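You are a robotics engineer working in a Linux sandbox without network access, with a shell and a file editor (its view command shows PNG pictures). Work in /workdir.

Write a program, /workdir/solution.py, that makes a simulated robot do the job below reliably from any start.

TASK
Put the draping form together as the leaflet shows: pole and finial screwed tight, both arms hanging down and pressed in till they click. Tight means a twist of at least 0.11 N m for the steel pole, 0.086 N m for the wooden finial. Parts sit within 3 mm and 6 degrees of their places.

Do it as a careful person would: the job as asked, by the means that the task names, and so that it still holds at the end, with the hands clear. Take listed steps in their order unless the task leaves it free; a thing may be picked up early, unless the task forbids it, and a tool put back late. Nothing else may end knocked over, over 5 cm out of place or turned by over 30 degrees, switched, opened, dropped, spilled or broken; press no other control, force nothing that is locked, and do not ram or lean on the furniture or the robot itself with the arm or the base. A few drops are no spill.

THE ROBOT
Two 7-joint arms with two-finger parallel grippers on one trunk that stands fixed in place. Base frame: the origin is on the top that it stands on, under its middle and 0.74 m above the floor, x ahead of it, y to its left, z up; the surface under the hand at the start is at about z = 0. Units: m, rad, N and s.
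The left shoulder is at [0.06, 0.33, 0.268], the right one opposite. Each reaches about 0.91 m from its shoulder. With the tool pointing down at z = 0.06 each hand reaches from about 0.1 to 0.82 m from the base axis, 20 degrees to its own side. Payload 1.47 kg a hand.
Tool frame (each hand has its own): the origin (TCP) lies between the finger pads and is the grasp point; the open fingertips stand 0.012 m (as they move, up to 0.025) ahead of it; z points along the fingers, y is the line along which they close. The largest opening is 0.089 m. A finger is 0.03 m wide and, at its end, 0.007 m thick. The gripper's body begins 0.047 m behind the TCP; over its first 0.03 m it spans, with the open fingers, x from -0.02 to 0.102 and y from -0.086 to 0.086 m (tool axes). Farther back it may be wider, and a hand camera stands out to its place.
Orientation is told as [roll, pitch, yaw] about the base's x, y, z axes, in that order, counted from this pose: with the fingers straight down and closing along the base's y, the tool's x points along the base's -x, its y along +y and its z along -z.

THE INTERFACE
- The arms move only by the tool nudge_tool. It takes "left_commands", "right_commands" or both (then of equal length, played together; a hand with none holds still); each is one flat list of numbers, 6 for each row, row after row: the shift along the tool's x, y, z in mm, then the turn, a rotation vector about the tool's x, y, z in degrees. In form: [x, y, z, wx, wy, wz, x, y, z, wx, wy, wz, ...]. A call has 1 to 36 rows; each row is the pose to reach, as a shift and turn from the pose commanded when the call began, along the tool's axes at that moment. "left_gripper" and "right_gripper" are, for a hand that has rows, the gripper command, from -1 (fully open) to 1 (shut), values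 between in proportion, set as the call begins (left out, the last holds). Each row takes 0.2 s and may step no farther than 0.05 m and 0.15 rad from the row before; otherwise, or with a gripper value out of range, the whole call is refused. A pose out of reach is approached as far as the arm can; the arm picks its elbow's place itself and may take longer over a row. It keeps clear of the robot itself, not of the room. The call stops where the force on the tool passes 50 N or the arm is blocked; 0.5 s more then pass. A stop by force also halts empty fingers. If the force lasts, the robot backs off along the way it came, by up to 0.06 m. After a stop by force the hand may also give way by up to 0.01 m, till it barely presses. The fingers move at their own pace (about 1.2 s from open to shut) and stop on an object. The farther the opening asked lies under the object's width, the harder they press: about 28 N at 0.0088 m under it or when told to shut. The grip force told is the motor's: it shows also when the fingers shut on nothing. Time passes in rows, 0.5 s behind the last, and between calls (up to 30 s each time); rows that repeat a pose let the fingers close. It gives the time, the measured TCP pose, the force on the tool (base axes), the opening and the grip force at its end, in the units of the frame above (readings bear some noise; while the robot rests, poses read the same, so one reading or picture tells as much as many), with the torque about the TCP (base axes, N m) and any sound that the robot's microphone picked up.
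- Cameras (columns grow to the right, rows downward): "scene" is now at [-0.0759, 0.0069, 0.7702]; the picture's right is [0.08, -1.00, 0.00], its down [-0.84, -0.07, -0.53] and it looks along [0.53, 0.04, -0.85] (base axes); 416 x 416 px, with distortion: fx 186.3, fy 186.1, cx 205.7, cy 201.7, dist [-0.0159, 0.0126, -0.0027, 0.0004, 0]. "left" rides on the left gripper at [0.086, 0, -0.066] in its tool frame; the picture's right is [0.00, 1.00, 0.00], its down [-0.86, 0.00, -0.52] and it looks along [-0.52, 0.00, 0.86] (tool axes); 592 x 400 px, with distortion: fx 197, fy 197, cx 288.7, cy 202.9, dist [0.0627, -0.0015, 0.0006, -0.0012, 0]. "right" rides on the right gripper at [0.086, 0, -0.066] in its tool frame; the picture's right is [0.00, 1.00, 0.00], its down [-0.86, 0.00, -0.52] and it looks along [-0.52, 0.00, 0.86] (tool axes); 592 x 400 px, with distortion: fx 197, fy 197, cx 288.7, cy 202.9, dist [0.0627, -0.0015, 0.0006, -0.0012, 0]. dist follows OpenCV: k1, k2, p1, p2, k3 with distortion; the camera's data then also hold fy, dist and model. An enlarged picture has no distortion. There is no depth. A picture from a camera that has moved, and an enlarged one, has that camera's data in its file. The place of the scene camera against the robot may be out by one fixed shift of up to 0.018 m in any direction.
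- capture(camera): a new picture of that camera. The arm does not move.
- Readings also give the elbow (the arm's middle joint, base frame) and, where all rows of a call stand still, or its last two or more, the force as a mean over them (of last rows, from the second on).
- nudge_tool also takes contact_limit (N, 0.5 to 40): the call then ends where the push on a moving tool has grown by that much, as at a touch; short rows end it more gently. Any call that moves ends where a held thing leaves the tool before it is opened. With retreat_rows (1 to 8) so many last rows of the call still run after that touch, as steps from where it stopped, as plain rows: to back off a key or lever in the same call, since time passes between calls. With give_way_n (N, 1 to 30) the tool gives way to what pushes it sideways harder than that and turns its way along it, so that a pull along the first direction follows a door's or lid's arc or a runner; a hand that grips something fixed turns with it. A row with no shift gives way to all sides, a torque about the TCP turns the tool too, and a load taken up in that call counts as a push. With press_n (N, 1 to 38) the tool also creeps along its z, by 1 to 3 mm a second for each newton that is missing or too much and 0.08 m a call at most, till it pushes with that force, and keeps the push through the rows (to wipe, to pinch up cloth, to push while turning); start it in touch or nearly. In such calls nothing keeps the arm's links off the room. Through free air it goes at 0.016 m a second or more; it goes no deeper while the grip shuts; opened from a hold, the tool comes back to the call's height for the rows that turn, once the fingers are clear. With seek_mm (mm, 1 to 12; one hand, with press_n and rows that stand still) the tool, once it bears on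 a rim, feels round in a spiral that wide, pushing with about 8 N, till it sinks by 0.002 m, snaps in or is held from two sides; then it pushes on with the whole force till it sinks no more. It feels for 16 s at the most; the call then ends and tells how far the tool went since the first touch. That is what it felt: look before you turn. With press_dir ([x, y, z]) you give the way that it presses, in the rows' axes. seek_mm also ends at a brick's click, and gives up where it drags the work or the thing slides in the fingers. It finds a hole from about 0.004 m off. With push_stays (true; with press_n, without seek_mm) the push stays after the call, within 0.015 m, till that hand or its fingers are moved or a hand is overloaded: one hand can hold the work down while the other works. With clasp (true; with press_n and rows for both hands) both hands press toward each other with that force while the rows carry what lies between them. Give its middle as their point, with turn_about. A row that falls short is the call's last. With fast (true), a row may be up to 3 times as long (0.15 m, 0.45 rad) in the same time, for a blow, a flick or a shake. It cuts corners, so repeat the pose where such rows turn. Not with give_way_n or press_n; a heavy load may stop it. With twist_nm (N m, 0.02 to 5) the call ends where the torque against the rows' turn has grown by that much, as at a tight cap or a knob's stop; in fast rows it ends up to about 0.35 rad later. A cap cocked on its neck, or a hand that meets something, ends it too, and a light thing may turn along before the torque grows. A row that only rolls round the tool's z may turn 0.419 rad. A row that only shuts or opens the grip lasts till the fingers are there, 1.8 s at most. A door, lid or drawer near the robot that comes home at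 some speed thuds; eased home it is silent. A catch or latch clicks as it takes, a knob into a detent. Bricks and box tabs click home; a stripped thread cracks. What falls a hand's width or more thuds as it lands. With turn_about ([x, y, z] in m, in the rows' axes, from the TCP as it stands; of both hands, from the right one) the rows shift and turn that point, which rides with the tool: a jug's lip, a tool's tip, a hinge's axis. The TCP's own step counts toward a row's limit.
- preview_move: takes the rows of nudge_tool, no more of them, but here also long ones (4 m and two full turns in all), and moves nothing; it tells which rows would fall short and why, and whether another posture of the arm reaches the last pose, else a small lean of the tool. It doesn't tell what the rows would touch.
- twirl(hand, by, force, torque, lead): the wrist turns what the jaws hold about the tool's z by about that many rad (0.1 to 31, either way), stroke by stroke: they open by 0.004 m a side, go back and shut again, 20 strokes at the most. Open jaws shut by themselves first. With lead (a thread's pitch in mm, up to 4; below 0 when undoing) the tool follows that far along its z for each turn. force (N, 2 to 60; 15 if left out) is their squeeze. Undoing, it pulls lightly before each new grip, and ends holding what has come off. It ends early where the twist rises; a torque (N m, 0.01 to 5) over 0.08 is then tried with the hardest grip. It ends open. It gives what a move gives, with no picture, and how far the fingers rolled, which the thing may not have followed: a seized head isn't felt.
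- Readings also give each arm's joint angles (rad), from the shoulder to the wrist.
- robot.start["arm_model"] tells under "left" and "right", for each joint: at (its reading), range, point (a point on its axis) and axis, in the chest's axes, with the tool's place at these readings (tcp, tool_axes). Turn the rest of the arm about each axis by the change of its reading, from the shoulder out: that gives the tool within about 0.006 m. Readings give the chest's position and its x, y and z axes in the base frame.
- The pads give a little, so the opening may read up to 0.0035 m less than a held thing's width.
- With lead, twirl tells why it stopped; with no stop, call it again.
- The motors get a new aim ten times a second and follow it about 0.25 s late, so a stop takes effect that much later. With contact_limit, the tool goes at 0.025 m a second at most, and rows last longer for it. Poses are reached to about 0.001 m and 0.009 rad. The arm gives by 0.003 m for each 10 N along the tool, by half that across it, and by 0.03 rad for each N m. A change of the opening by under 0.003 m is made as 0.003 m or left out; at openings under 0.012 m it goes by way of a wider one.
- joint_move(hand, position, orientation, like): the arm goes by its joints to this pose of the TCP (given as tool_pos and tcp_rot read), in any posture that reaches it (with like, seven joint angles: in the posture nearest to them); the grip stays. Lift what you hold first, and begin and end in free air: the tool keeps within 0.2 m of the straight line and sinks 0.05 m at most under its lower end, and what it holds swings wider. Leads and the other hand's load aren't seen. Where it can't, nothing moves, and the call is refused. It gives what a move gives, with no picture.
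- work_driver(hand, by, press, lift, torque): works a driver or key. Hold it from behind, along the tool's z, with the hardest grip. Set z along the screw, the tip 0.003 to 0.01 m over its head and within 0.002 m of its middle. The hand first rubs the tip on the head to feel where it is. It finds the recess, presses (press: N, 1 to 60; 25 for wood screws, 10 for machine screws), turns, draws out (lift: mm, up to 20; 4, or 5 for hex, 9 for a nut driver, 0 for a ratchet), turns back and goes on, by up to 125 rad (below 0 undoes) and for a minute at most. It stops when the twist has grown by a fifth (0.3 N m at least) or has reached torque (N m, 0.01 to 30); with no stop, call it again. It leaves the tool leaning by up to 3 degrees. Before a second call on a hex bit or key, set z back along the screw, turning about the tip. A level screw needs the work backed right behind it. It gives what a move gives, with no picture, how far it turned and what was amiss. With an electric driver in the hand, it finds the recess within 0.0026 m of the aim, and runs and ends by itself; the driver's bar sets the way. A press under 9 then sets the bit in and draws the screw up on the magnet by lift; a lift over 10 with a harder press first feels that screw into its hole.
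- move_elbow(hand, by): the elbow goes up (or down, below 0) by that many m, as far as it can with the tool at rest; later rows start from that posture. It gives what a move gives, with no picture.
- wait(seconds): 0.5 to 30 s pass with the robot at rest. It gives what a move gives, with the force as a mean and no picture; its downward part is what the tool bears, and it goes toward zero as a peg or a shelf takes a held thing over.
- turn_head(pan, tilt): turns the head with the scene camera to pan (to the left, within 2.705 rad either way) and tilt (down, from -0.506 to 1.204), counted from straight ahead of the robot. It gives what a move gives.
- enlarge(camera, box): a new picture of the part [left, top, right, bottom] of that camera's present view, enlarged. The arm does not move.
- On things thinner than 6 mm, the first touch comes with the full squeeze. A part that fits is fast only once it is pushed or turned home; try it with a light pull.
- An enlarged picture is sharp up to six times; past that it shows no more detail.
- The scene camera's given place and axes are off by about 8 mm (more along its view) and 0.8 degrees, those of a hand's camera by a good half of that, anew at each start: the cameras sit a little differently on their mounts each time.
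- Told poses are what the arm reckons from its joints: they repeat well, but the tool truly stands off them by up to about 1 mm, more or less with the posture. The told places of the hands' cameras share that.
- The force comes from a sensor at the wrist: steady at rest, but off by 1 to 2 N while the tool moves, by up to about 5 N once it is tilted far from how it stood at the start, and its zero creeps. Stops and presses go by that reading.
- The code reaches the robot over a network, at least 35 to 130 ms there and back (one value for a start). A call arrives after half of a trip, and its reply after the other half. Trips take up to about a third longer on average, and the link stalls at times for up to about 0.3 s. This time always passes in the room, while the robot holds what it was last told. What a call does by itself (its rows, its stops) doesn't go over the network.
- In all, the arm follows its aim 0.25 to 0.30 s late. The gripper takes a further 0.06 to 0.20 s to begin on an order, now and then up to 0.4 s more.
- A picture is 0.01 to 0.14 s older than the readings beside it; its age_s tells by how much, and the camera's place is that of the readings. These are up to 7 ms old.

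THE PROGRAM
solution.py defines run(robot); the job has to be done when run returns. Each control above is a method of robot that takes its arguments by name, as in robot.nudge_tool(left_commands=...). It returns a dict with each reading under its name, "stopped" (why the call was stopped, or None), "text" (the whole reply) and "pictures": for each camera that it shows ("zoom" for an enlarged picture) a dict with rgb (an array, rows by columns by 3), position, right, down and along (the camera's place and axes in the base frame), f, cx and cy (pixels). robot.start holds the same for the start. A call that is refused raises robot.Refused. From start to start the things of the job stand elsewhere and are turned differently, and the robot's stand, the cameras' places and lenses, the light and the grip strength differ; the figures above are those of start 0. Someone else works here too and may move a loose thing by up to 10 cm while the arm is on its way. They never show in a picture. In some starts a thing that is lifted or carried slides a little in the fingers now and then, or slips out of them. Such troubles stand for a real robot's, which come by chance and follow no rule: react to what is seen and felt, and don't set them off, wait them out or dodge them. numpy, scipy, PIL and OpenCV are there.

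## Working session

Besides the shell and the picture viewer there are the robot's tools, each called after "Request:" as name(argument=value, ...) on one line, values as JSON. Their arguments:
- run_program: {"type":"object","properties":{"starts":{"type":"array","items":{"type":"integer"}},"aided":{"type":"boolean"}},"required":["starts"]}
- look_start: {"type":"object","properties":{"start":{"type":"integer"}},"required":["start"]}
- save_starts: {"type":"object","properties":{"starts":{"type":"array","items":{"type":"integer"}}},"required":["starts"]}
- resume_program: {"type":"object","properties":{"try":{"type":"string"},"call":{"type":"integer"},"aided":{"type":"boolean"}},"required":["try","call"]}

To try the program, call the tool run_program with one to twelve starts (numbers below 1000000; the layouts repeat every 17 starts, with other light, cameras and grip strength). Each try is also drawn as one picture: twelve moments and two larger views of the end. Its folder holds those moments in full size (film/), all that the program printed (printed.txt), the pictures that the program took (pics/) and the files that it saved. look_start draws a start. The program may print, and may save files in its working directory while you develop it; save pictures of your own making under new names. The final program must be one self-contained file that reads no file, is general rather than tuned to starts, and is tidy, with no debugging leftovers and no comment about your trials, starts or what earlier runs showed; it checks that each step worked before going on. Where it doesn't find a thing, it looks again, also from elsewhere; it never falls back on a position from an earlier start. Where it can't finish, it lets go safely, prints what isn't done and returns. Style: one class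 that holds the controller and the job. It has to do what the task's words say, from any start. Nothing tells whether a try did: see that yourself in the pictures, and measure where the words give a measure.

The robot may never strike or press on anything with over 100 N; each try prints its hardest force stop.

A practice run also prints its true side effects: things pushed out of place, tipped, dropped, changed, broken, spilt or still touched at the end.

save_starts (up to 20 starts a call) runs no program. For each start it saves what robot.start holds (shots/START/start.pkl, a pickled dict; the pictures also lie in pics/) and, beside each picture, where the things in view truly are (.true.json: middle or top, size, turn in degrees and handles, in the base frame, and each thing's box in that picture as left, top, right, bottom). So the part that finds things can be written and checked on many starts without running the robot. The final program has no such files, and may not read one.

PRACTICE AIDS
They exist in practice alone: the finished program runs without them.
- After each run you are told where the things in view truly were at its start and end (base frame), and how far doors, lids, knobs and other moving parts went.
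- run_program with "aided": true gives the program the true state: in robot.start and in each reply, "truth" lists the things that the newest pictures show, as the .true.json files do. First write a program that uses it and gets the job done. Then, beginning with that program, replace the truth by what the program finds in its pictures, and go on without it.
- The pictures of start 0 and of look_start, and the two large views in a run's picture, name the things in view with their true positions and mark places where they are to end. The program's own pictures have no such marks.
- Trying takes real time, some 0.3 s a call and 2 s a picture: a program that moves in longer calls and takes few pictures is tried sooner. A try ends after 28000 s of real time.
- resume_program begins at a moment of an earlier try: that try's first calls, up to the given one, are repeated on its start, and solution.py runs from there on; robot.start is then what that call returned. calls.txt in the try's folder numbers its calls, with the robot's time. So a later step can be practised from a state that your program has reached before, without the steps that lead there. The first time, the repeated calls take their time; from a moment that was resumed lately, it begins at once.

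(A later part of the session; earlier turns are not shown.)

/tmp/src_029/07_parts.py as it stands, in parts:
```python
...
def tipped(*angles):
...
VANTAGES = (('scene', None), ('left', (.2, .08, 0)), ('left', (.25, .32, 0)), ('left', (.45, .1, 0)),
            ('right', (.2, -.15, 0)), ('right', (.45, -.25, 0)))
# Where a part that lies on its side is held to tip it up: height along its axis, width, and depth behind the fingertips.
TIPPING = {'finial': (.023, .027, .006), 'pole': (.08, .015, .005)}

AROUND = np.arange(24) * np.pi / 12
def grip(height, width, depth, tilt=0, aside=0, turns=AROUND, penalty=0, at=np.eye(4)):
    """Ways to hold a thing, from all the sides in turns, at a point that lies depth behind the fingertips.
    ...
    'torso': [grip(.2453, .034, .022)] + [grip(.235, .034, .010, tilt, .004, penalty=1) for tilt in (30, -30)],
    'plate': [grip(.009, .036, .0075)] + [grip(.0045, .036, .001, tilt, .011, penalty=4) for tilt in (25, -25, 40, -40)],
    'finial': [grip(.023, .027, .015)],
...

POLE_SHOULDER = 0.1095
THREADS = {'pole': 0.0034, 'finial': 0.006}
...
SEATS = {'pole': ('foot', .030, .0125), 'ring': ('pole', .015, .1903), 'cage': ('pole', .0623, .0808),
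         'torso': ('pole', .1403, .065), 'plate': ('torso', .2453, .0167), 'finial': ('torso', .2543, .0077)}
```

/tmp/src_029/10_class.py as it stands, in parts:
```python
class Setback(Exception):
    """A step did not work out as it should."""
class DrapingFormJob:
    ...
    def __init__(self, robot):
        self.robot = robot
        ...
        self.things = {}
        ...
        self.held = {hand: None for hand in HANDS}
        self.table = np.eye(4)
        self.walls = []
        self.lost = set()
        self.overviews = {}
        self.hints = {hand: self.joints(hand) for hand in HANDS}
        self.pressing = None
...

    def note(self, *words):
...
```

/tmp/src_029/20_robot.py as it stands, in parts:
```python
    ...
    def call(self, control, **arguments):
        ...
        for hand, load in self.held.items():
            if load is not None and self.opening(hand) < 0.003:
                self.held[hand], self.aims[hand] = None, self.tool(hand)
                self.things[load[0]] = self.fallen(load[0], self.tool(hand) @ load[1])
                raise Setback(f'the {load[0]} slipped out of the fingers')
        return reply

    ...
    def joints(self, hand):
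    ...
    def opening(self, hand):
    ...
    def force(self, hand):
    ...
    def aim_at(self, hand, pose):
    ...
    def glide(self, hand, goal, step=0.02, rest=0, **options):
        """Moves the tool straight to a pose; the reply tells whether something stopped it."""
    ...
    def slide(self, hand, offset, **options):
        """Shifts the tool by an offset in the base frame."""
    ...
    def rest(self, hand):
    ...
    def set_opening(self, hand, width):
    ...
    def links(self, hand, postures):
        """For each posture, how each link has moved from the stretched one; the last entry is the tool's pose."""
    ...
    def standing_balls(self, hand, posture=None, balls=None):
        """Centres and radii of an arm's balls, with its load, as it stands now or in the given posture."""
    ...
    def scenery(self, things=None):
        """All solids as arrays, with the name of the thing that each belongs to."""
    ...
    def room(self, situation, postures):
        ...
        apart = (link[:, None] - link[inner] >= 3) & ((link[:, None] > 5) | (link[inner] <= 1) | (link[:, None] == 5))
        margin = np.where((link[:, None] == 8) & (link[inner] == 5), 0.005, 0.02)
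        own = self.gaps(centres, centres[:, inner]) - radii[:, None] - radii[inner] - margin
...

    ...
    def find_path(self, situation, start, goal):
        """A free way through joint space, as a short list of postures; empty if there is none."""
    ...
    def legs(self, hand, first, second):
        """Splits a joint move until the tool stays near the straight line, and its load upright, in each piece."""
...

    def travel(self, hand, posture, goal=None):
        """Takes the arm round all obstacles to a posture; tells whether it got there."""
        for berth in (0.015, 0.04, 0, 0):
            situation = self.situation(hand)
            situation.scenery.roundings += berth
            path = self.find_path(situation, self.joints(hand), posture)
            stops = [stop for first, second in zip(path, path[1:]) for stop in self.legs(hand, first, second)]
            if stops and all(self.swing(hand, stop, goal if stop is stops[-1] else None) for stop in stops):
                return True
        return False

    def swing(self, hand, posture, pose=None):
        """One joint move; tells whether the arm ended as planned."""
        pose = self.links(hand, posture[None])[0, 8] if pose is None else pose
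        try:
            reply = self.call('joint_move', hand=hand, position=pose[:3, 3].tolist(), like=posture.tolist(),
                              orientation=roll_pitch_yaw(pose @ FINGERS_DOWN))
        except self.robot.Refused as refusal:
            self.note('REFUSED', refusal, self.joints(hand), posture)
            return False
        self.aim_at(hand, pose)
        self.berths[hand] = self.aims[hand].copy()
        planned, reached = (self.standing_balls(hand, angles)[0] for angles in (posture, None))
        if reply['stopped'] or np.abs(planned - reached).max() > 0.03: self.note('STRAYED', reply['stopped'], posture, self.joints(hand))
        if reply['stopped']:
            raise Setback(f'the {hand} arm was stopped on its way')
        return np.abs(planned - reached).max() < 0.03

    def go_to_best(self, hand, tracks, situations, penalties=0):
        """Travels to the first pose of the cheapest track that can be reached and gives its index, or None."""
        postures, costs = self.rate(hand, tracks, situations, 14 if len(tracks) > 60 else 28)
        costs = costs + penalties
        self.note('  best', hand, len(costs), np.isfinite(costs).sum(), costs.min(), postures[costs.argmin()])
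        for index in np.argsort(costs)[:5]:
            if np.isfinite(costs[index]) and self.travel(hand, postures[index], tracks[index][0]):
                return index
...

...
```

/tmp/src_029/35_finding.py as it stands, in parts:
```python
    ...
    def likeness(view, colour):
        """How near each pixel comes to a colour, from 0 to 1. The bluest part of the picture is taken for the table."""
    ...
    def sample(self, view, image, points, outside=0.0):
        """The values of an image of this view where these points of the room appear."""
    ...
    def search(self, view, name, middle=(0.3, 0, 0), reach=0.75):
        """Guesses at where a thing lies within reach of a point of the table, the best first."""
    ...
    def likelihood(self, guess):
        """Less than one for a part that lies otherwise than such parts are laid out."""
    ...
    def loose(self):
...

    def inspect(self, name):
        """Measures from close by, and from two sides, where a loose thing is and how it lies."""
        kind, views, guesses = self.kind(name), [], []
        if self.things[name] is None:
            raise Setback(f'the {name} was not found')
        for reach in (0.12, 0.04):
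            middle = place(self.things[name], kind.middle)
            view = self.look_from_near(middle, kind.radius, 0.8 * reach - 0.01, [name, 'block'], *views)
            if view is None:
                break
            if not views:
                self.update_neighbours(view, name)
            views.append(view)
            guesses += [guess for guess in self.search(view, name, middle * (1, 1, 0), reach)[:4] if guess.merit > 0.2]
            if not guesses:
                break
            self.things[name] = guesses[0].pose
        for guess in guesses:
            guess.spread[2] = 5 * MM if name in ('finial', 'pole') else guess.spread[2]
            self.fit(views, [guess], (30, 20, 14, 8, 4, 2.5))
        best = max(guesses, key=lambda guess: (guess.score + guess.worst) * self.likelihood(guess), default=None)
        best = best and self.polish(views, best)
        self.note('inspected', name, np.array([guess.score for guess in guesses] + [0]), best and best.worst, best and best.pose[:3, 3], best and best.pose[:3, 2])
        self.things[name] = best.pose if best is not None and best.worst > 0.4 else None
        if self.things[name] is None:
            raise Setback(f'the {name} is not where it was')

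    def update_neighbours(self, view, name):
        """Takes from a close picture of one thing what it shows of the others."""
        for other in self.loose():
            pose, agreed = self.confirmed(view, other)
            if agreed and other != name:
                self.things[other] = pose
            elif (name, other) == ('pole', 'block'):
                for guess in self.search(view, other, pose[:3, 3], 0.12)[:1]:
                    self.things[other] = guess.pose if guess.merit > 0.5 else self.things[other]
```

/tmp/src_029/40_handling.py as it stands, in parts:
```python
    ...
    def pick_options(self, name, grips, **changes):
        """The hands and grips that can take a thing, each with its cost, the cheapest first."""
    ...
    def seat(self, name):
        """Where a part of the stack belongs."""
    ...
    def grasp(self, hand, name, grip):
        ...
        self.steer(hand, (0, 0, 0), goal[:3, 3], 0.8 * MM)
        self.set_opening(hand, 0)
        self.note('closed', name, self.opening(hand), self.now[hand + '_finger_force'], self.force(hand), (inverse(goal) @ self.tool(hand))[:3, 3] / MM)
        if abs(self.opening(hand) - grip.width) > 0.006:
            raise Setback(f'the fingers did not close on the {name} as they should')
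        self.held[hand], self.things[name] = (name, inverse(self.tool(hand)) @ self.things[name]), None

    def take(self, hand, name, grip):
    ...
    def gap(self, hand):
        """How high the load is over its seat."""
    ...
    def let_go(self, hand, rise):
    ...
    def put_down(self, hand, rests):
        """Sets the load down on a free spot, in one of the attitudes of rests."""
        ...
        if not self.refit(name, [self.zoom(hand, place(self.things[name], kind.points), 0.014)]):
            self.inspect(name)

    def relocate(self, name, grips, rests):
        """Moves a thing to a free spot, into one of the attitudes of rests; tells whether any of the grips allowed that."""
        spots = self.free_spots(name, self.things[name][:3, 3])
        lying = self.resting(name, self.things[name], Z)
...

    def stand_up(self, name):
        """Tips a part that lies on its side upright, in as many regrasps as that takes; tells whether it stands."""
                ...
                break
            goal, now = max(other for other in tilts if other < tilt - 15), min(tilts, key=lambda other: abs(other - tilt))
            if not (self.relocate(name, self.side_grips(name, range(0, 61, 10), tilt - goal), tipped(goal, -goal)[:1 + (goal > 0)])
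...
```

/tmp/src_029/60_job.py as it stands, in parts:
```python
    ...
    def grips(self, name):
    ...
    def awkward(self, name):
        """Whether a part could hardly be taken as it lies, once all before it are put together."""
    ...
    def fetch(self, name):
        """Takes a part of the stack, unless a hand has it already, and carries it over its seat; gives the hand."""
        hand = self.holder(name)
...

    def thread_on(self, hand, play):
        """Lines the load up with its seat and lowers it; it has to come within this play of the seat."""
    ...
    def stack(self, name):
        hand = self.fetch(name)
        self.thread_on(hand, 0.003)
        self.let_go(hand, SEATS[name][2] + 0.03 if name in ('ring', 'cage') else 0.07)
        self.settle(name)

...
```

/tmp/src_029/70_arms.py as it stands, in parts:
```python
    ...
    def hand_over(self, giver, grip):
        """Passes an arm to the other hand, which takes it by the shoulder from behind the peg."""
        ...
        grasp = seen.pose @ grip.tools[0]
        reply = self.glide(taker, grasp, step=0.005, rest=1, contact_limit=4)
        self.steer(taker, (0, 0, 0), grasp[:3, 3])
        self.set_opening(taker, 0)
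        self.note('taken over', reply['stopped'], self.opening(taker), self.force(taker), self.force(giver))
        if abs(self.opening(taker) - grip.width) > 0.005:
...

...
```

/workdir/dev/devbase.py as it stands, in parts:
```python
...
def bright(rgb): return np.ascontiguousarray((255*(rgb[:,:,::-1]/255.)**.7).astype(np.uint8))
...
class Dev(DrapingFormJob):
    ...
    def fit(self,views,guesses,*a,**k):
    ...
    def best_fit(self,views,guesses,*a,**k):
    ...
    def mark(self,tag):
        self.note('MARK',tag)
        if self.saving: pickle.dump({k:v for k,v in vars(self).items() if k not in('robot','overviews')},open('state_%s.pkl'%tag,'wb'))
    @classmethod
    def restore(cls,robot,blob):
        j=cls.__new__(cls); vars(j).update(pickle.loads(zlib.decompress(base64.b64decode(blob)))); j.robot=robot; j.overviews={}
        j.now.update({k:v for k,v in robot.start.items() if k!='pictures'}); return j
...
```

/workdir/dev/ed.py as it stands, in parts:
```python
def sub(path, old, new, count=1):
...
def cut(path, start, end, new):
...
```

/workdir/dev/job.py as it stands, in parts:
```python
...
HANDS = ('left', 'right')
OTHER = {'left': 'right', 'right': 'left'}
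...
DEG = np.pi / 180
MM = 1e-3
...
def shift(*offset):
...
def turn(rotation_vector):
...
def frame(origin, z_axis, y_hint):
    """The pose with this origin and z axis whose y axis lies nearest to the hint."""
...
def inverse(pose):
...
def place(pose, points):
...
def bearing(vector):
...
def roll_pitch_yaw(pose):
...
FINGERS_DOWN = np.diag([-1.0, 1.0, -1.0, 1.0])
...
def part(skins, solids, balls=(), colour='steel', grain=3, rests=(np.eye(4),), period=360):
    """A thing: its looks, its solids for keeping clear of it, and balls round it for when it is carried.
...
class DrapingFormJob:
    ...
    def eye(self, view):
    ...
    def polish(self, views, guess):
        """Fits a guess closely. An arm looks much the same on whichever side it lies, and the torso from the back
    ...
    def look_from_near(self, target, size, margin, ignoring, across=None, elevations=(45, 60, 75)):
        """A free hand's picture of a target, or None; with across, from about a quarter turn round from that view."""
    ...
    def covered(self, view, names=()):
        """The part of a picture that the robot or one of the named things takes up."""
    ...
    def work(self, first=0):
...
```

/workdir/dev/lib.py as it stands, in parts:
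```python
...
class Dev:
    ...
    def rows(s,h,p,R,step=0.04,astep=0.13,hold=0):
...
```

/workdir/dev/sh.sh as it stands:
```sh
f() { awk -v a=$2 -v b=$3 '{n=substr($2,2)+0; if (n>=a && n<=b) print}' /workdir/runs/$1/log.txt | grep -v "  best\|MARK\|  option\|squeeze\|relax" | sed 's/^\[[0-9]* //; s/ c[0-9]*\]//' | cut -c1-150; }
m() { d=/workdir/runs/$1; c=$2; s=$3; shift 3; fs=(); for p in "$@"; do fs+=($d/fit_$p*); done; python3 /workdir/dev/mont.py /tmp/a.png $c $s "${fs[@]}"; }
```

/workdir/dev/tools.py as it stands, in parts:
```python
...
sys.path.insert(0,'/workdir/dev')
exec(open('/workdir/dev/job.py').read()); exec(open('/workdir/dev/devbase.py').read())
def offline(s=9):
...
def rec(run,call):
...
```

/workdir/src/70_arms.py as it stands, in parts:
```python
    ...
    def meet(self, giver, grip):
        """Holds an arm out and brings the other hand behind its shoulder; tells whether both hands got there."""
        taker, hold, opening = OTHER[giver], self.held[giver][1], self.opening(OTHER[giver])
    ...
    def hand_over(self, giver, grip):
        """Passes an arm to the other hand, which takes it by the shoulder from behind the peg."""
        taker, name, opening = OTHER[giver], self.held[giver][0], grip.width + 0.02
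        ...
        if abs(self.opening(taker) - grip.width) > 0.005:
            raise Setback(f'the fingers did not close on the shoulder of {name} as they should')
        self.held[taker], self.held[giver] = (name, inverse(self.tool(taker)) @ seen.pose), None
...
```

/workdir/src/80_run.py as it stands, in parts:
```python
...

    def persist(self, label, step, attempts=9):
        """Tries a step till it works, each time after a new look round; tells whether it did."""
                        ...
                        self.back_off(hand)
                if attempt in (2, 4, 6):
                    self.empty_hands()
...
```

```bash
cd /workdir; grep -n -A12 "def scenery" src/20_robot.py | head -16; cat > /tmp/e.py <<'EOF'
exec(open('/workdir/dev/ed.py').read())
sub('20_robot.py', "margin = np.where((link[:, None] == 8) & (link[inner] == 5), 0.005, 0.02)",
    "margin = 0.02 + (link[:, None] == 8) * np.array([.009, .009, 0, 0, 0, -.015])[link[inner]]")
cut('20_robot.py', "    def travel(self, hand, posture, goal=None):", "    def go_to_best(", '''    def travel(self, hand, posture, goal=None):
        """Takes the arm round all obstacles to a posture; tells whether it got there."""
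        for berth, insist in ((0.015, False), (0.04, False), (0.015, True), (0, True), (0, True)):
            situation = self.situation(hand)
            situation.scenery.roundings += berth
            path = self.find_path(situation, self.joints(hand), posture)
            stops = [stop for first, second in zip(path, path[1:]) for stop in self.legs(hand, first, second)]
            if stops and all(self.swing(hand, stop, goal if stop is stops[-1] else None, insist) for stop in stops):
                return True
        return False

    def swing(self, hand, posture, pose, insist):
        """One joint move; tells whether the arm ended as planned. If it is refused, insisting makes it in short rows."""
        pose = self.links(hand, posture[None])[0, 8] if pose is None else pose
        try:
            reply = self.call('joint_move', hand=hand, position=pose[:3, 3].tolist(), like=posture.tolist(),
                              orientation=roll_pitch_yaw(pose @ FINGERS_DOWN))
        except self.robot.Refused as refusal:
            self.note('REFUSED', insist, self.joints(hand), posture)
            stops = np.linspace(self.joints(hand), posture, int(np.abs(posture - self.joints(hand)).max() / 0.15) + 2)[1:]
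            return insist and all(self.arrived(hand, stop, self.glide(hand, tool, step=0.03))
                                  for stop, tool in zip(stops, [*self.links(hand, stops)[:-1, 8], pose]))
        self.aim_at(hand, pose)
        return self.arrived(hand, posture, reply)

    def arrived(self, hand, posture, reply):
        """Whether a move through free air has left the whole arm where it was planned to be."""
        self.berths[hand] = self.aims[hand].copy()
        planned, reached = (self.standing_balls(hand, angles)[0] for angles in (posture, None))
        if reply['stopped'] or np.abs(planned - reached).max() > 0.03: self.note('STRAYED', reply['stopped'], posture, self.joints(hand))
        if reply['stopped']:
            raise Setback(f'the {hand} arm was stopped on its way')
        return np.abs(planned - reached).max() < 0.03

''')
sub('07_parts.py', "tilt, .011, penalty=4)", "tilt, .011, penalty=8)")
sub('07_parts.py', "TIPPING = {'finial': (.023, .027, .006), 'pole': (.08, .015, .005)}",
    "TIPPING = {'finial': (.023, .027, .006), 'pole': (.08, .015, .005), 'ring': (.012, .054, .008), 'plate': (.004, .036, .005)}")
sub('07_parts.py', "POLE_SHOULDER =", '''# For a disc that lies upside down: how one hand picks it up, and how the other takes it over from the far side.
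TURNOVERS = {'ring': (grip(.012, .054, .009, at=shift(0, 0, .024) @ turn(X * np.pi)), grip(.012, .054, .009, turns=[np.pi / 2])),
             'plate': (grip(.009, .036, .0075, at=shift(0, 0, .009) @ turn(X * np.pi)), grip(.009, .036, .0075, turns=[np.pi / 2]))}

POLE_SHOULDER =''')
sub('10_class.py', "        self.lost = set()\n", "        self.lost = set()\n        self.dropped = set()\n")
sub('20_robot.py', "                raise Setback(f'the {load[0]} slipped out", "                self.dropped.add(load[0])\n                raise Setback(f'the {load[0]} slipped out")
cut('35_finding.py', "    def inspect(self, name):", "    def update_neighbours(", '''    def inspect(self, name):
        """Measures from close by, and from two sides, where a loose thing is and how it lies."""
        self.things[name] = None if self.things[name] is None else self.find_lying(name)
        if self.things[name] is None and name in self.dropped:
            self.things[name] = self.find_caught(name)
        if self.things[name] is None:
            raise Setback(f'the {name} was not found')

    def find_lying(self, name):
        """The pose of a thing on the table, near where it is thought to be; None if it is not there."""
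        kind, views, guesses = self.kind(name), [], []
        for reach in (0.12, 0.04):
            middle = place(self.things[name], kind.middle)
            view = self.look_from_near(middle, kind.radius, 0.8 * reach - 0.01, [name, 'block'], *views)
            if view is None:
                break
            if not views:
                self.update_neighbours(view, name)
            views.append(view)
            guesses += [guess for guess in self.search(view, name, middle * (1, 1, 0), reach)[:4] if guess.merit > 0.2]
            if not guesses:
                break
            self.things[name] = guesses[0].pose
        for guess in guesses:
            guess.spread[2] = 5 * MM if name in ('finial', 'pole') else guess.spread[2]
            self.fit(views, [guess], (30, 20, 14, 8, 4, 2.5))
        best = max(guesses, key=lambda guess: (guess.score + guess.worst) * self.likelihood(guess), default=None)
        best = best and self.polish(views, best)
        self.note('inspected', name, np.array([guess.score for guess in guesses] + [0]), best and best.worst, best and best.pose[:3, 3], best and best.pose[:3, 2])
        return best.pose if best is not None and best.worst > 0.4 else None

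    def most_coloured(self, views, name, spots):
        """Of some points of the room, the one that has a part's colour in the most pictures."""
        kind, votes = self.kind(name), []
        for view in views:
            blur = 0.4 * kind.radius * view.lens[0, 0] / np.linalg.norm(self.eye(view)[:3, 3] - spots.mean(axis=0))
            votes.append(self.sample(view, cv2.GaussianBlur(self.likeness(view, kind.colour), (0, 0), blur), spots))
        return spots[np.sort(votes, axis=0)[-3:].prod(axis=0).argmax()]

    def hiding_places(self, name):
        """Where a dropped part may be if it is not on the table: on its seat, or where its colour shows on other things."""
        kind = self.kind(name)
        if name in SEATS:
            yield place(self.seat(name), kind.middle)
        if name in ('ring', 'plate', 'finial'):
            points = np.concatenate([place(self.things[other], self.kind(other).points) for other in self.form + self.loose()
                                     if self.kind(other).colour not in (kind.colour, 'paper')])
            views = [view for view in map(self.overview, VANTAGES) if view is not None]
            yield self.most_coloured(views, name, self.random.normal(self.random.choice(points, 50000), kind.radius / 2))

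    def find_caught(self, name):
        """The pose of a dropped part that has fallen on to its seat or is caught on something; None if none is seen."""
        kind = self.kind(name)
        for spot in self.hiding_places(name):
            views = []
            for _ in range(2):
                view = self.look_from_near(spot, kind.radius, 0.03, self.form, *views, elevations=(25, 40, 55))
                views += [view] * (view is not None)
            if len(views) < 2:
                continue
            if kind.colour not in ('steel', 'linen'):
                spot = self.most_coloured(views, name, self.random.normal(spot, 0.012, (5000, 3)))
            best = self.best_fit(views, [self.guess(name, shift(spot) @ turn(Z * angle) @ turn(Y * tilt) @ shift(-kind.middle),
                                                    (4, 4, 4, 10, 10, 10)) for tilt in AROUND[:13:2] for angle in AROUND[::3]],
                                 (30, 20, 14, 8, 4, 2.5))
            colour = min(self.sample(view, self.likeness(view, kind.colour), place(best.pose, kind.samples)).mean() for view in views)
            self.note('caught', name, best.worst, best.count, colour, best.pose[:3, 3], best.pose[:3, 2])
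            if best.worst > 0.42 and colour > 0.25:
                return best.pose
        return None

''')
sub('40_handling.py', '''            goal, now = max(other''', '''            if tilt > 165 and name in TURNOVERS:
                self.turn_over(name)
                continue
            goal, now = max(other''')
sub('40_handling.py', '''    def stand_up(self, name):''', '''    def turn_over(self, name):
        """Picks up a disc that lies upside down and passes it to the other hand, which sets it down the right way up."""
        picking, taking = TURNOVERS[name]
        for _, giver, _ in self.pick_options(name, [picking])[:1]:
            self.take(giver, name, picking)
            hold = self.held[giver][1]
            self.held[giver] = name, frame(hold[:3, 3], hold[:3, 2], Y)
            self.hand_over(giver, taking)
            self.put_down(OTHER[giver], tipped(0))

    def stand_up(self, name):''')
sub('60_job.py', '''        """Takes a part of the stack, unless a hand has it already, and carries it over its seat; gives the hand."""''',
'''        """Takes a part of the stack, unless a hand has it already, and carries it over its seat.

        Gives the hand, or None if the part has dropped on to its seat by itself."""''')
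sub('60_job.py', '''            self.inspect(name)
            if not self.stand_up(name):''', '''            self.inspect(name)
            error = inverse(self.seat(name)) @ self.things[name]
            if name not in THREADS and np.linalg.norm(error[:3, 3]) < 0.004 and error[2, 2] > 0.98:
                return None
            if not self.stand_up(name):''')
sub('60_job.py', '''        self.thread_on(hand, 0.003)
        self.let_go(hand, SEATS[name][2] + 0.03 if name in ('ring', 'cage') else 0.07)
''', '''        if hand is not None:
            self.thread_on(hand, 0.003)
            self.let_go(hand, SEATS[name][2] + 0.03 if name in ('ring', 'cage') else 0.07)
''')
sub('70_arms.py', '"""Holds an arm out and brings the other hand behind its shoulder; tells whether both hands got there."""', '"""Holds a load out and brings the other hand near to its grip on it; tells whether both hands got there."""')
sub('70_arms.py', '"""Passes an arm to the other hand, which takes it by the shoulder from behind the peg."""', '"""Passes a load to the other hand, which takes it with this grip."""')
sub('70_arms.py', "did not close on the shoulder of {name} as", "did not close on the {name} as")
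sub('80_run.py', "attempts=9", "attempts=14")
sub('80_run.py', "if attempt in (2, 4, 6):", "if attempt and attempt % 2 == 0:")
s=open('/workdir/dev/devbase.py').read()
s=s.replace("j=cls.__new__(cls); vars(j).update(pickle","j=cls.__new__(cls); j.dropped=set(); vars(j).update(pickle")
open('/workdir/dev/devbase.py','w').write(s)
EOF
python3 /tmp/e.py; python3 dev/build.py dev/devbase.py dev/e8.py
cat > /tmp/t2.py <<'EOF'
exec(open('/workdir/dev/tools.py').read())
def load(run,tag):
    j=Dev.__new__(Dev); j.dropped=set(); vars(j).update(pickle.load(open(f'/workdir/runs/{run}/state_{tag}.pkl','rb'))); j.overviews={}; j.saving=False; return j
if __name__=='__main__':
  for tag in ('step1','step5','step10'):
    j=load('029_start74',tag); n='arm 2'
    print(tag,j.awkward(n),[(round(c,1),h,round(g.penalty,1)) for c,h,g in j.pick_options(n,j.grips(n))][:8])
EOF
python3 /tmp/t2.py
```

```text
186:    def scenery(self, things=None):
187-        """All solids as arrays, with the name of the thing that each belongs to."""
188-        solids = [('room', solid) for solid in POST + self.walls] + [('table', box((-2, -2, -1), (2, 2, 0)))]
189-        if self.lost:
190-            height = max(self.kind(name).points[:, 2].max() for name in self.lost) + 0.016
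191-            solids += [('unseen', box((.25, -.9, 0), (.9, .9, height))), ('unseen', box((.05, -.11, 0), (.9, .11, height)))]
192-        for name, pose in {**self.things, **(things or {})}.items():
193-            if pose is not None:
194-                solids += [(name, (pose @ local, half, rounding)) for local, half, rounding in self.kind(name).solids]
195-        return SimpleNamespace(names=np.array([name for name, _ in solids]),
196-                               inward=np.array([inverse(solid[0])[:3] for _, solid in solids], np.float32),
197-                               halves=np.array([solid[1] for _, solid in solids], np.float32),
198-                               roundings=np.array([solid[2] for _, solid in solids], np.float32))
step1 True [(np.float64(3.5), 'left', 1.4), (np.float64(3.7), 'left', 1.4)]
step5 True [(np.float64(3.2), 'left', 1.4), (np.float64(3.3), 'left', 1.4)]
step10 True []
```

```bash
cd /workdir; cat > /tmp/e.py <<'EOF'
exec(open('/workdir/dev/ed.py').read())
sub('35_finding.py', "        if name in SEATS:\n            yield", "        if name in SEATS and SEATS[name][0] in self.form:\n            yield")
s=open('/workdir/dev/devbase.py').read()
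s=s.replace("        if self.saving: pickle.dump({k:v for k,v in vars(self).items() if k not in('robot','overviews')},open('state_%s.pkl'%tag,'wb'))",
"        if self.saving: pickle.dump({k:v for k,v in vars(self).items() if k not in('robot','overviews','until')},open('state_%s.pkl'%tag,'wb'))\n        if tag==self.until: raise StopIteration\n    until=None\n    def part(self,first,last=None):\n        self.quiet=True; self.until='step%s'%last\n        try: self.work(first)\n        except StopIteration: print('reached',self.until)\n        except Exception: self.note(traceback.format_exc()); print(traceback.format_exc()[-900:])")
open('/workdir/dev/devbase.py','w').write(s)
EOF
python3 /tmp/e.py; ls runs/029_start72/state_setb*; grep -n "joint_move" runs/029_start72/calls.txt | sed -n '/^46[0-9]/p'; cat > dev/x2.py <<'EOF'
def run(robot):
    j=Dev.restore(robot,STATE); j.dropped={'plate'}; j.part(8,8)
EOF
python3 dev/build.py dev/devbase.py runs/029_start72/state_setback_8_1.pkl dev/x2.py
```

```text
runs/029_start72/state_setback_3_0.pkl
runs/029_start72/state_setback_8_0.pkl
runs/029_start72/state_setback_8_1.pkl
runs/029_start72/state_setback_8_2.pkl
runs/029_start72/state_setback_8_3.pkl
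runs/029_start72/state_setback_8_4.pkl
runs/029_start72/state_setback_8_5.pkl
runs/029_start72/state_setback_8_6.pkl
runs/029_start72/state_setback_8_7.pkl
runs/029_start72/state_setback_8_8.pkl
464:464 710.9 s joint_move
465:465 712.2 s joint_move
466:466 714.4 s joint_move
```

Request:
resume_program(try="029_start72", call=466)

```text
start 72: the program ran to its end; ended at 889 s after 168 calls; force stops 0; side effects: none; picture: runs/032_start72/film.png
truly, at the start (base frame, m): cast iron foot middle [0.308, 0.157, 0.022], turned 129.0 degrees; ring pincushion middle [0.403, 0.336, 0.012], turned -118.0 degrees; skirt cage middle [0.438, 0.492, 0.039], turned -89.0 degrees; linen torso middle [0.399, -0.057, 0.131], turned 104.0 degrees; neck plate middle [0.17, 0.094, 0.005], turned 179.0 degrees; steel pole middle [0.269, 0.4, 0.119], turned -128.0 degrees; wooden finial middle [0.203, 0.41, 0.013], turned 92.0 degrees; padded arm middle [0.149, -0.192, 0.016], turned 90.0 degrees; padded arm middle [0.238, -0.133, 0.016], turned 30.0 degrees; peg block middle [0.251, 0.376, 0.015], turned -128.0 degrees; draping form leaflet middle [0.678, 0.25, 0.133], turned -114.0 degrees
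truly, at the end (base frame, m): cast iron foot middle [0.306, 0.16, 0.022], turned 128.0 degrees; ring pincushion middle [0.306, 0.16, 0.059], turned -132.0 degrees; skirt cage middle [0.306, 0.161, 0.133], turned -118.0 degrees; linen torso middle [0.309, 0.161, 0.303], turned 110.0 degrees; neck plate middle [0.311, 0.16, 0.421], turned -95.0 degrees; steel pole middle [0.306, 0.16, 0.134], turned -44.0 degrees; wooden finial middle [0.202, 0.413, 0.013], turned 92.0 degrees; padded arm middle [0.149, -0.192, 0.016], turned 90.0 degrees; padded arm middle [0.238, -0.133, 0.016], turned 30.0 degrees
the neck plate: the plate was not found
the neck plate: the plate slipped out of the fingers
reached step8
```

```bash
cd /workdir; source dev/sh.sh; f 032_start72 0 9999 | grep -v "lowered\|line up" | cut -c1-140
```

```text
#467 refresh 0.7855 235 [2.74 -0.96 0.01] []
#467 inspected plate [0] None None None
#474 caught plate 0.01543 134 0.04234 [0.3133 0.2053 0.429] [0.8456 -0.5297 -0.066]
#509 caught plate 0 0 0.07386 [0.2911 0.1817 0.2136] [0.00 0.00 1.00]
#509 SETBACK the neck plate the plate was not found
#516 refresh 0.7722 236 [3.23 -1.07 0.01] ['plate']
#525   located scene plate 0.7542 [0.1608 0.0781 0.009]
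#536 inspected plate [0.9251 0.3244 0.9251 0.3248 0] 0.8594 [0.1607 0.079 0.0088] [0.00 0.00 -1.00]
#536 tilt plate 180
#545 close look plate 0.8883 0.8883 188 [0.439 0.5781 -0.0767]
#547 close look plate 0.9042 0.8743 405 [0.1036 -0.0317 -0.0885]
#550 closed plate 0.0364 27.7 [0.4 0.2 0.2] [-0.0992 -0.6933 -0.2502]
#552 load plate 0.9783 194 [-0.7109 0.3495 0.7618] [-0.0237 -0.8508 0.0316]
#553   hand over 41 [2.69 2.92 3.12 3.18]
#558 load plate 0.9788 189 [-0.4395 -0.7285 0.2372] [-0.0483 0.0649 -0.014]
#558 REFUSED False [-0.64 -0.53 -0.21 1.70 -0.12 1.96 2.28] [-0.57 0.78 0.32 1.82 1.43 2.19 2.01]
#558 REFUSED False [-0.64 -0.53 -0.21 1.70 -0.12 1.96 2.28] [-0.57 0.78 0.32 1.82 1.43 2.19 2.01]
#558 REFUSED True [-0.64 -0.53 -0.21 1.70 -0.12 1.96 2.28] [-0.57 0.78 0.32 1.82 1.43 2.19 2.01]
#571 taker sees 0.7568 318 [-1.84 1.59 -0.03]
#576 taken over None 0.0343 [-1.00 0.00 0.50] [-0.60 0.90 3.30]
#580 handed 0.68 450 [-1.95 -0.42 1.83] [0.7147 0.151 0.0078]
#583 SETBACK the neck plate the plate slipped out of the fingers
#589 refresh 0.7705 236 [3.56 -1.13 0.03] []
#596 inspected plate [0.9175 0.3478 0.9227 0.4368 0] 0.8986 [0.4002 0.2424 0.0002] [0.00 0.00 1.00]
#596 tilt plate 0
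#600 close look plate 0.7783 0.7783 277 [0.7349 0.1209 -0.0307]
#602 close look plate 0.7571 0.7319 540 [0.0386 0.11 -0.0026]
#605 closed plate 0.0337 27.4 [-0.5 0.4 0.5] [-0.2602 -0.3415 0.0519]
#607 load plate 0.8227 220 [-1.34 -1.56 1.60] [-0.01 -1.02 -0.09]
#611 load plate 0.743 214 [-1.59 0.15 1.04] [-0.1042 -0.1186 0.064]
```

```bash
cd /workdir; cat > /tmp/e.py <<'EOF'
exec(open('/workdir/dev/ed.py').read())
sub('20_robot.py', "if load is not None and self.opening(hand) < 0.003:", "if load is not None and self.opening(hand) < 0.6 * self.girths[hand]:")
sub('10_class.py', "        self.table = np.eye(4)\n", "        self.girths = {hand: 0.0 for hand in HANDS}\n        self.table = np.eye(4)\n")
sub('40_handling.py', '''        self.set_opening(hand, 0)
        self.note('closed', name, self.opening(hand), self.now[hand + '_finger_force'], self.force(hand), (inverse(goal) @ self.tool(hand))[:3, 3] / MM)
        if abs(self.opening(hand) - grip.width) > 0.006:
            raise Setback(f'the fingers did not close on the {name} as they should')
        self.held[hand], self.things[name] = (name, inverse(self.tool(hand)) @ self.things[name]), None
''', '''        self.clasp(hand, name, self.things[name], grip.width)
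        self.things[name] = None

    def clasp(self, hand, name, pose, width):
        """Shuts the fingers on a thing of about this width, which then is the hand's load."""
        self.set_opening(hand, 0)
        self.note('closed', name, self.opening(hand), self.now[hand + '_finger_force'], self.force(hand))
        if abs(self.opening(hand) - width) > 0.0055:
            raise Setback(f'the fingers did not close on the {name} as they should')
        self.held[hand], self.girths[hand] = (name, inverse(self.tool(hand)) @ pose), self.opening(hand)
''')
cut('70_arms.py', '''        self.set_opening(taker, 0)
        self.note('taken over\'''', "        self.set_opening(giver, opening)", '''        self.clasp(taker, name, seen.pose, grip.width)
        self.held[giver] = None
''')
sub('70_arms.py', "        reply = self.glide(taker, grasp, step=0.005", "        self.glide(taker, grasp, step=0.005")
s=open('/workdir/dev/devbase.py').read()
s=s.replace("j.dropped=set(); vars","j.dropped=set(); j.girths=dict(left=.005,right=.005); vars")
open('/workdir/dev/devbase.py','w').write(s)
EOF
python3 /tmp/e.py; cat > dev/x3.py <<'EOF'
class Dropper(Dev):
    drops={}
    def hover(self,hand,height,aside=np.zeros(3)):
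        super().hover(hand,height,aside)
        name=self.held[hand][0]; D=self.drops.get(name)
        if D:
            if D[0][0]>0: D[0][0]-=1; return
            _,off=D.pop(0); held=self.held[hand]
            if any(off): self.slide(hand,np.array(off)*MM,rest=1)
            self.note('FORCED DROP',name,off,self.gap(hand)/MM); print('drop',name,off,'#',self.calls)
            self.held[hand]=None; self.set_opening(hand,self.opening(hand)+.012); self.held[hand]=held; self.set_opening(hand,0)
            self.rest(hand)
def run(robot):
    j=Dropper(robot); k=int(round(robot.start['left_tool_pos'][0]*1e4))%2
    j.drops=[{'ring':[[3,(0,0,0)]],'cage':[[2,(0,0,-10)]],'plate':[[1,(7,0,0)],[2,(0,0,-6)]],'finial':[[2,(0,0,-3)]]},
             {'pole':[[0,(0,60,0)]],'ring':[[0,(14,0,0)]],'cage':[[0,(0,25,0)]],'plate':[[0,(0,20,0)]],'finial':[[0,(10,0,0)]]}][int(robot.start['pictures']['scene']['f']*0+KIND(robot))]
    j.part(0,9)
def KIND(robot): return abs(robot.start['left_tool_pos'][0]-FIRST)>1e-3
FIRST=0.4245
EOF
python3 dev/build.py dev/devbase.py dev/x3.py
```

```text
(no output)
```

Request:
run_program(starts=[0,3])

```text
start 0: the program ran to its end; ended at 1604 s after 1137 calls; force stops 0; side effects: none; picture: runs/033_start0/film.png
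truly, at the start (base frame, m): cast iron foot middle [0.277, -0.034, 0.022], turned -37.0 degrees; ring pincushion middle [0.385, 0.065, 0.012], turned -106.0 degrees; skirt cage middle [0.24, 0.32, 0.039], turned -46.0 degrees; linen torso middle [0.459, -0.081, 0.131], turned -43.0 degrees; neck plate middle [0.354, -0.226, 0.005], turned 175.0 degrees; steel pole middle [0.187, 0.171, 0.119], turned -70.0 degrees; wooden finial middle [0.177, 0.022, 0.013], turned -39.0 degrees; padded arm middle [0.564, -0.344, 0.016], turned 143.0 degrees; padded arm middle [0.511, -0.183, 0.016], turned 138.0 degrees; draping form leaflet middle [0.475, 0.361, 0.133], turned -72.0 degrees; peg block middle [0.197, 0.143, 0.015], turned -70.0 degrees
truly, at the end (base frame, m): 
drop ring (0, 0, 0) # 268
the pincushion: the ring slipped out of the fingers
drop cage (0, 0, -10) # 371
the cage: the cage slipped out of the fingers
drop plate (7, 0, 0) # 478
the neck plate: the plate slipped out of the fingers
the neck plate: the plate was not found
the neck plate: the plate was not found
the neck plate: the plate was not found
the neck plate: the plate was not found
the neck plate: the plate was not found
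the neck plate: the plate was not found
the neck plate: the plate was not found
the neck plate: the plate was not found
the neck plate: the plate was not found
the neck plate: the plate was not found
the neck plate: the plate was not found
the neck plate: the plate was not found
the neck plate: the plate was not found
Not done: the neck plate, the finial, the first arm, the second arm

start 3: the program ran to its end; ended at 1071 s after 690 calls; force stops 0; side effects: none; picture: runs/033_start3/film.png
truly, at the start (base frame, m): cast iron foot middle [0.259, -0.057, 0.022], turned 156.0 degrees; ring pincushion middle [0.289, 0.16, 0.012], turned -64.0 degrees; skirt cage middle [0.212, 0.265, 0.039], turned -52.0 degrees; linen torso middle [0.497, -0.044, 0.131], turned -72.0 degrees; neck plate middle [0.209, -0.234, 0.005], turned 37.0 degrees; steel pole middle [0.147, 0.129, 0.119], turned -64.0 degrees; wooden finial middle [0.383, 0.124, 0.013], turned -22.0 degrees; padded arm middle [0.553, -0.253, 0.016], turned 95.0 degrees; padded arm middle [0.396, -0.202, 0.016], turned 101.0 degrees; draping form leaflet middle [0.453, 0.374, 0.133], turned -69.0 degrees; peg block middle [0.16, 0.102, 0.015], turned -64.0 degrees
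truly, at the end (base frame, m): cast iron foot middle [0.259, -0.057, 0.022], turned 155.0 degrees; ring pincushion middle [0.259, -0.057, 0.058], turned 25.0 degrees; skirt cage middle [0.255, -0.031, 0.048], turned 8.0 degrees; linen torso middle [0.497, -0.044, 0.131], turned -72.0 degrees; neck plate middle [0.239, -0.329, 0.005], turned 142.0 degrees; steel pole middle [0.259, -0.057, 0.133], turned 80.0 degrees; wooden finial middle [0.389, 0.032, 0.021], turned 97.0 degrees; padded arm middle [0.553, -0.254, 0.016], turned 94.0 degrees; padded arm middle [0.396, -0.202, 0.016], turned 101.0 degrees
drop pole (0, 60, 0) # 199
screwing the pole on: the pole slipped out of the fingers
screwing the pole on: the pole could not be stood up
screwing the pole on: no place was found for the pole
drop ring (14, 0, 0) # 379
the pincushion: the ring slipped out of the fingers
drop cage (0, 25, 0) # 510
the cage: the cage slipped out of the fingers
the cage: the cage was out of reach
the cage: the cage was out of reach
the cage: the cage was out of reach
the cage: the cage was out of reach
the cage: the cage was out of reach
the cage: the cage was out of reach
the cage: the cage was out of reach
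the cage: the cage was out of reach
the cage: the cage was out of reach
the cage: the cage was out of reach
the cage: the cage was out of reach
the cage: the cage was out of reach
the cage: the cage was out of reach
Not done: the cage, making room, the torso, the neck plate, the finial, the first arm, the second arm
```

```bash
cd /workdir; source dev/sh.sh; f 033_start0 476 600 | cut -c1-130; f 033_start3 199 310 | grep -v "close look\|REFUSED" | cut -c1-120 | head -40;  f 033_start3 510 545 | cut -c1-130
```

```text
#478 FORCED DROP plate (7, 0, 0) 24.21
#479 SETBACK the neck plate the plate slipped out of the fingers
#486 refresh 0.8411 258 [0.3422 -0.7447 -0.0381] []
#486 inspected plate [0] None None None
#493 caught plate 0.3572 126 0.05339 [0.2619 -0.0314 0.3942] [0.2206 -0.2606 -0.9399]
#531 caught plate 0.2814 121 0.2248 [0.2237 0.1068 0.0168] [0.0318 0.9994 -0.0102]
#531 SETBACK the neck plate the plate was not found
#538 refresh 0.8555 258 [0.2681 -0.6996 -0.0361] ['plate']
#570 caught plate 0.3691 104 0.05502 [0.2627 -0.0318 0.3954] [0.9915 0.1299 0.0059]
#580 caught plate 0.324 161 0.1059 [0.2304 0.1158 0.0228] [-0.1777 -0.1355 -0.9747]
#580 SETBACK the neck plate the plate was not found
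#585 refresh 0.8327 258 [0.2614 -0.78 -0.0359] ['plate']
#199 FORCED DROP pole (0, 60, 0) 48.27
#200 SETBACK screwing the pole on the pole slipped out of the fingers
#206 refresh 0.9625 60 [-0.0751 0.073 0.009] []
#214 inspected pole [0.6511 0.6172 0.4524 0.6662 0.5919 0.5878 0.4185 0] 0.6242 [0.254 -0.0823 0.0103] [0.0309 0.9995 0.
#214 tilt pole 89.77
#214 SETBACK screwing the pole on the pole could not be stood up
#221 refresh 0.9545 65 [0.0349 0.191 0.0108] []
#228 inspected pole [0.5495 0.5039 0.4808 0.525 0.774 0.5606 0] 0.6569 [0.2559 0.0272 0.0122] [-0.0019 0.9989 -0.0472]
#228 tilt pole 92.7
#241 closed pole 0.0143 24.4 [0.2 0.6 -0.3]
#245 load pole 0.7052 124 [-0.60 0.66 -14.33] [-0.01 -16.31 -0.40]
#245 SETBACK screwing the pole on no place was found for the pole
#252 refresh 0.9471 65 [-0.0194 0.3386 0.0103] []
#256 load pole 0.6049 126 [-0.01 0.08 2.25] [0.07 1.05 -0.25]
#257 set down pole 10.85 [0.00 0.30 -1.90] [0.9998 0.0045 -0.0206]
#267 inspected pole [0.5114 0.5063 0.2361 0.5237 0] 0.4474 [0.4704 -0.3892 0.0132] [0.9985 -0.0483 -0.0255]
#267 tilt pole 91.46
#278 closed pole 0.015 24.6 [0.50 1.00 0.00]
#280 load pole 0.9172 144 [-0.1724 -0.3906 0.1775] [0.0333 -0.639 0.1909]
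#285 load pole 0.8572 148 [-0.14 0.23 1.25] [-0.0147 0.4694 0.2713]
#287 set down pole 1.259 [-0.3 0.3 0] [0.002 0.0014 1]
#290 tilt pole 0.1382
#301 closed pole 0.0095 23.9 [0.3 0.1 0.1]
#303 load pole 0.8918 140 [-0.2064 0.1318 -0.0313] [0.3211 0.1677 -0.0066]
#306 load pole 0.8568 136 [-0.1957 -0.4632 0.4999] [0.1148 -0.0523 0.0021]
#309 line up pole 0.9093 291 [-0.314 -0.0876 0.3661] 0.9552 502 [0.4318 -0.7699 -0.0093]
#510 FORCED DROP cage (0, 25, 0) 170.9
#511 SETBACK the cage the cage slipped out of the fingers
#517 refresh 0.8637 99 [0.1201 0.3045 0.0047] []
#524 inspected cage [0.5726 0.4439 0.2957 0.5732 0.5453 0] 0.569 [0.2569 -0.0368 0.0001] [0.00 0.00 1.00]
#524 tilt cage 0
#524 SETBACK the cage the cage was out of reach
#530 refresh 0.9149 94 [-0.139 0.5089 0.0064] []
#538 inspected cage [0.4655 0.4905 0.4574 0.4411 0] 0.497 [0.2574 -0.0336 0.0001] [0.00 0.00 1.00]
#538 tilt cage 0
#538 SETBACK the cage the cage was out of reach
#544 refresh 0.8776 98 [-0.0362 0.4858 0.006] []
```

View /workdir/runs/033_start0/film.png

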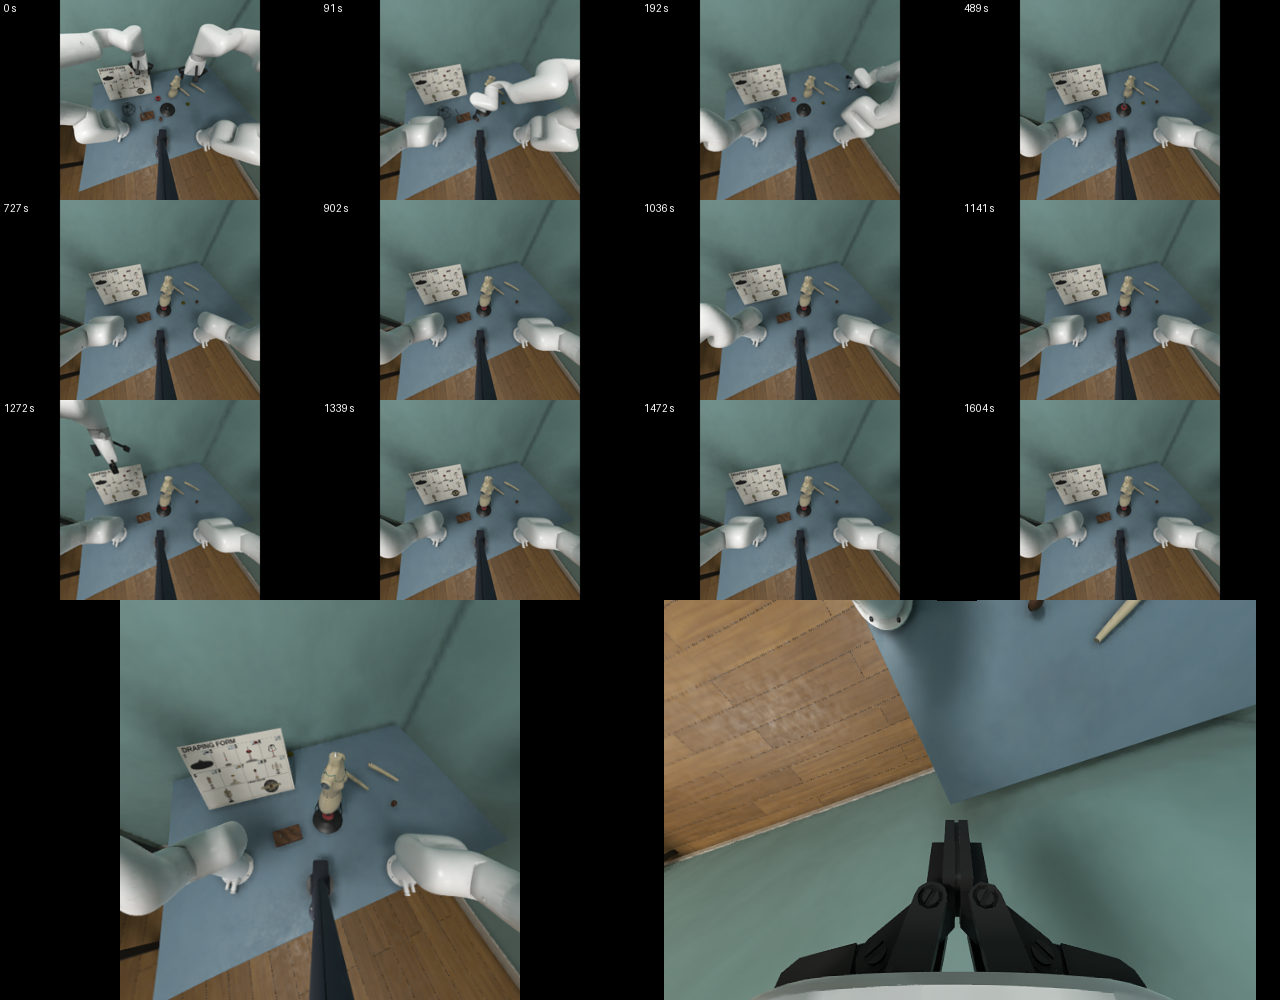

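```bash
cd /workdir; cat > /tmp/t3.py <<'EOF'
exec(open('/workdir/dev/tools.py').read())
j,v=rec('033_start0',538)
print(v.camera,v.rgb.shape,j.table[:3,3],bearing(j.table[:3,0])/DEG,j.things['leaflet'][:3,3])
L=j.likeness(v,'brass'); y,x=np.unravel_index(np.argmax(cv2.GaussianBlur(L*~j.covered(v,['leaflet']),(0,0),2)),L.shape); print(x,y)
im=bright(v.rgb); cv2.circle(im,(int(x),int(y)),14,(0,255,0),1)
h,w=im.shape[:2]; cv2.imwrite('/tmp/a.png',cv2.resize(im[:h//2+30,w//6:w*2//3],None,fx=2,fy=2,interpolation=cv2.INTER_CUBIC))
e=j.eye(v); d=e[:3,:3]@np.linalg.inv(v.lens)@[x,y,1]; p=e[:3,3]-d*(e[2,3]-.01)/d[2]; print(p,place(inverse(j.table),p))
EOF
python3 /tmp/t3.py
```

```text
scene (374, 832, 3) [ 0.3335 -0.0354  0.    ] -69.5 [0.4761 0.3609 0.    ]
354 101
[0.6929 0.1731 0.01  ] [-0.0695  0.4097  0.01  ]
```

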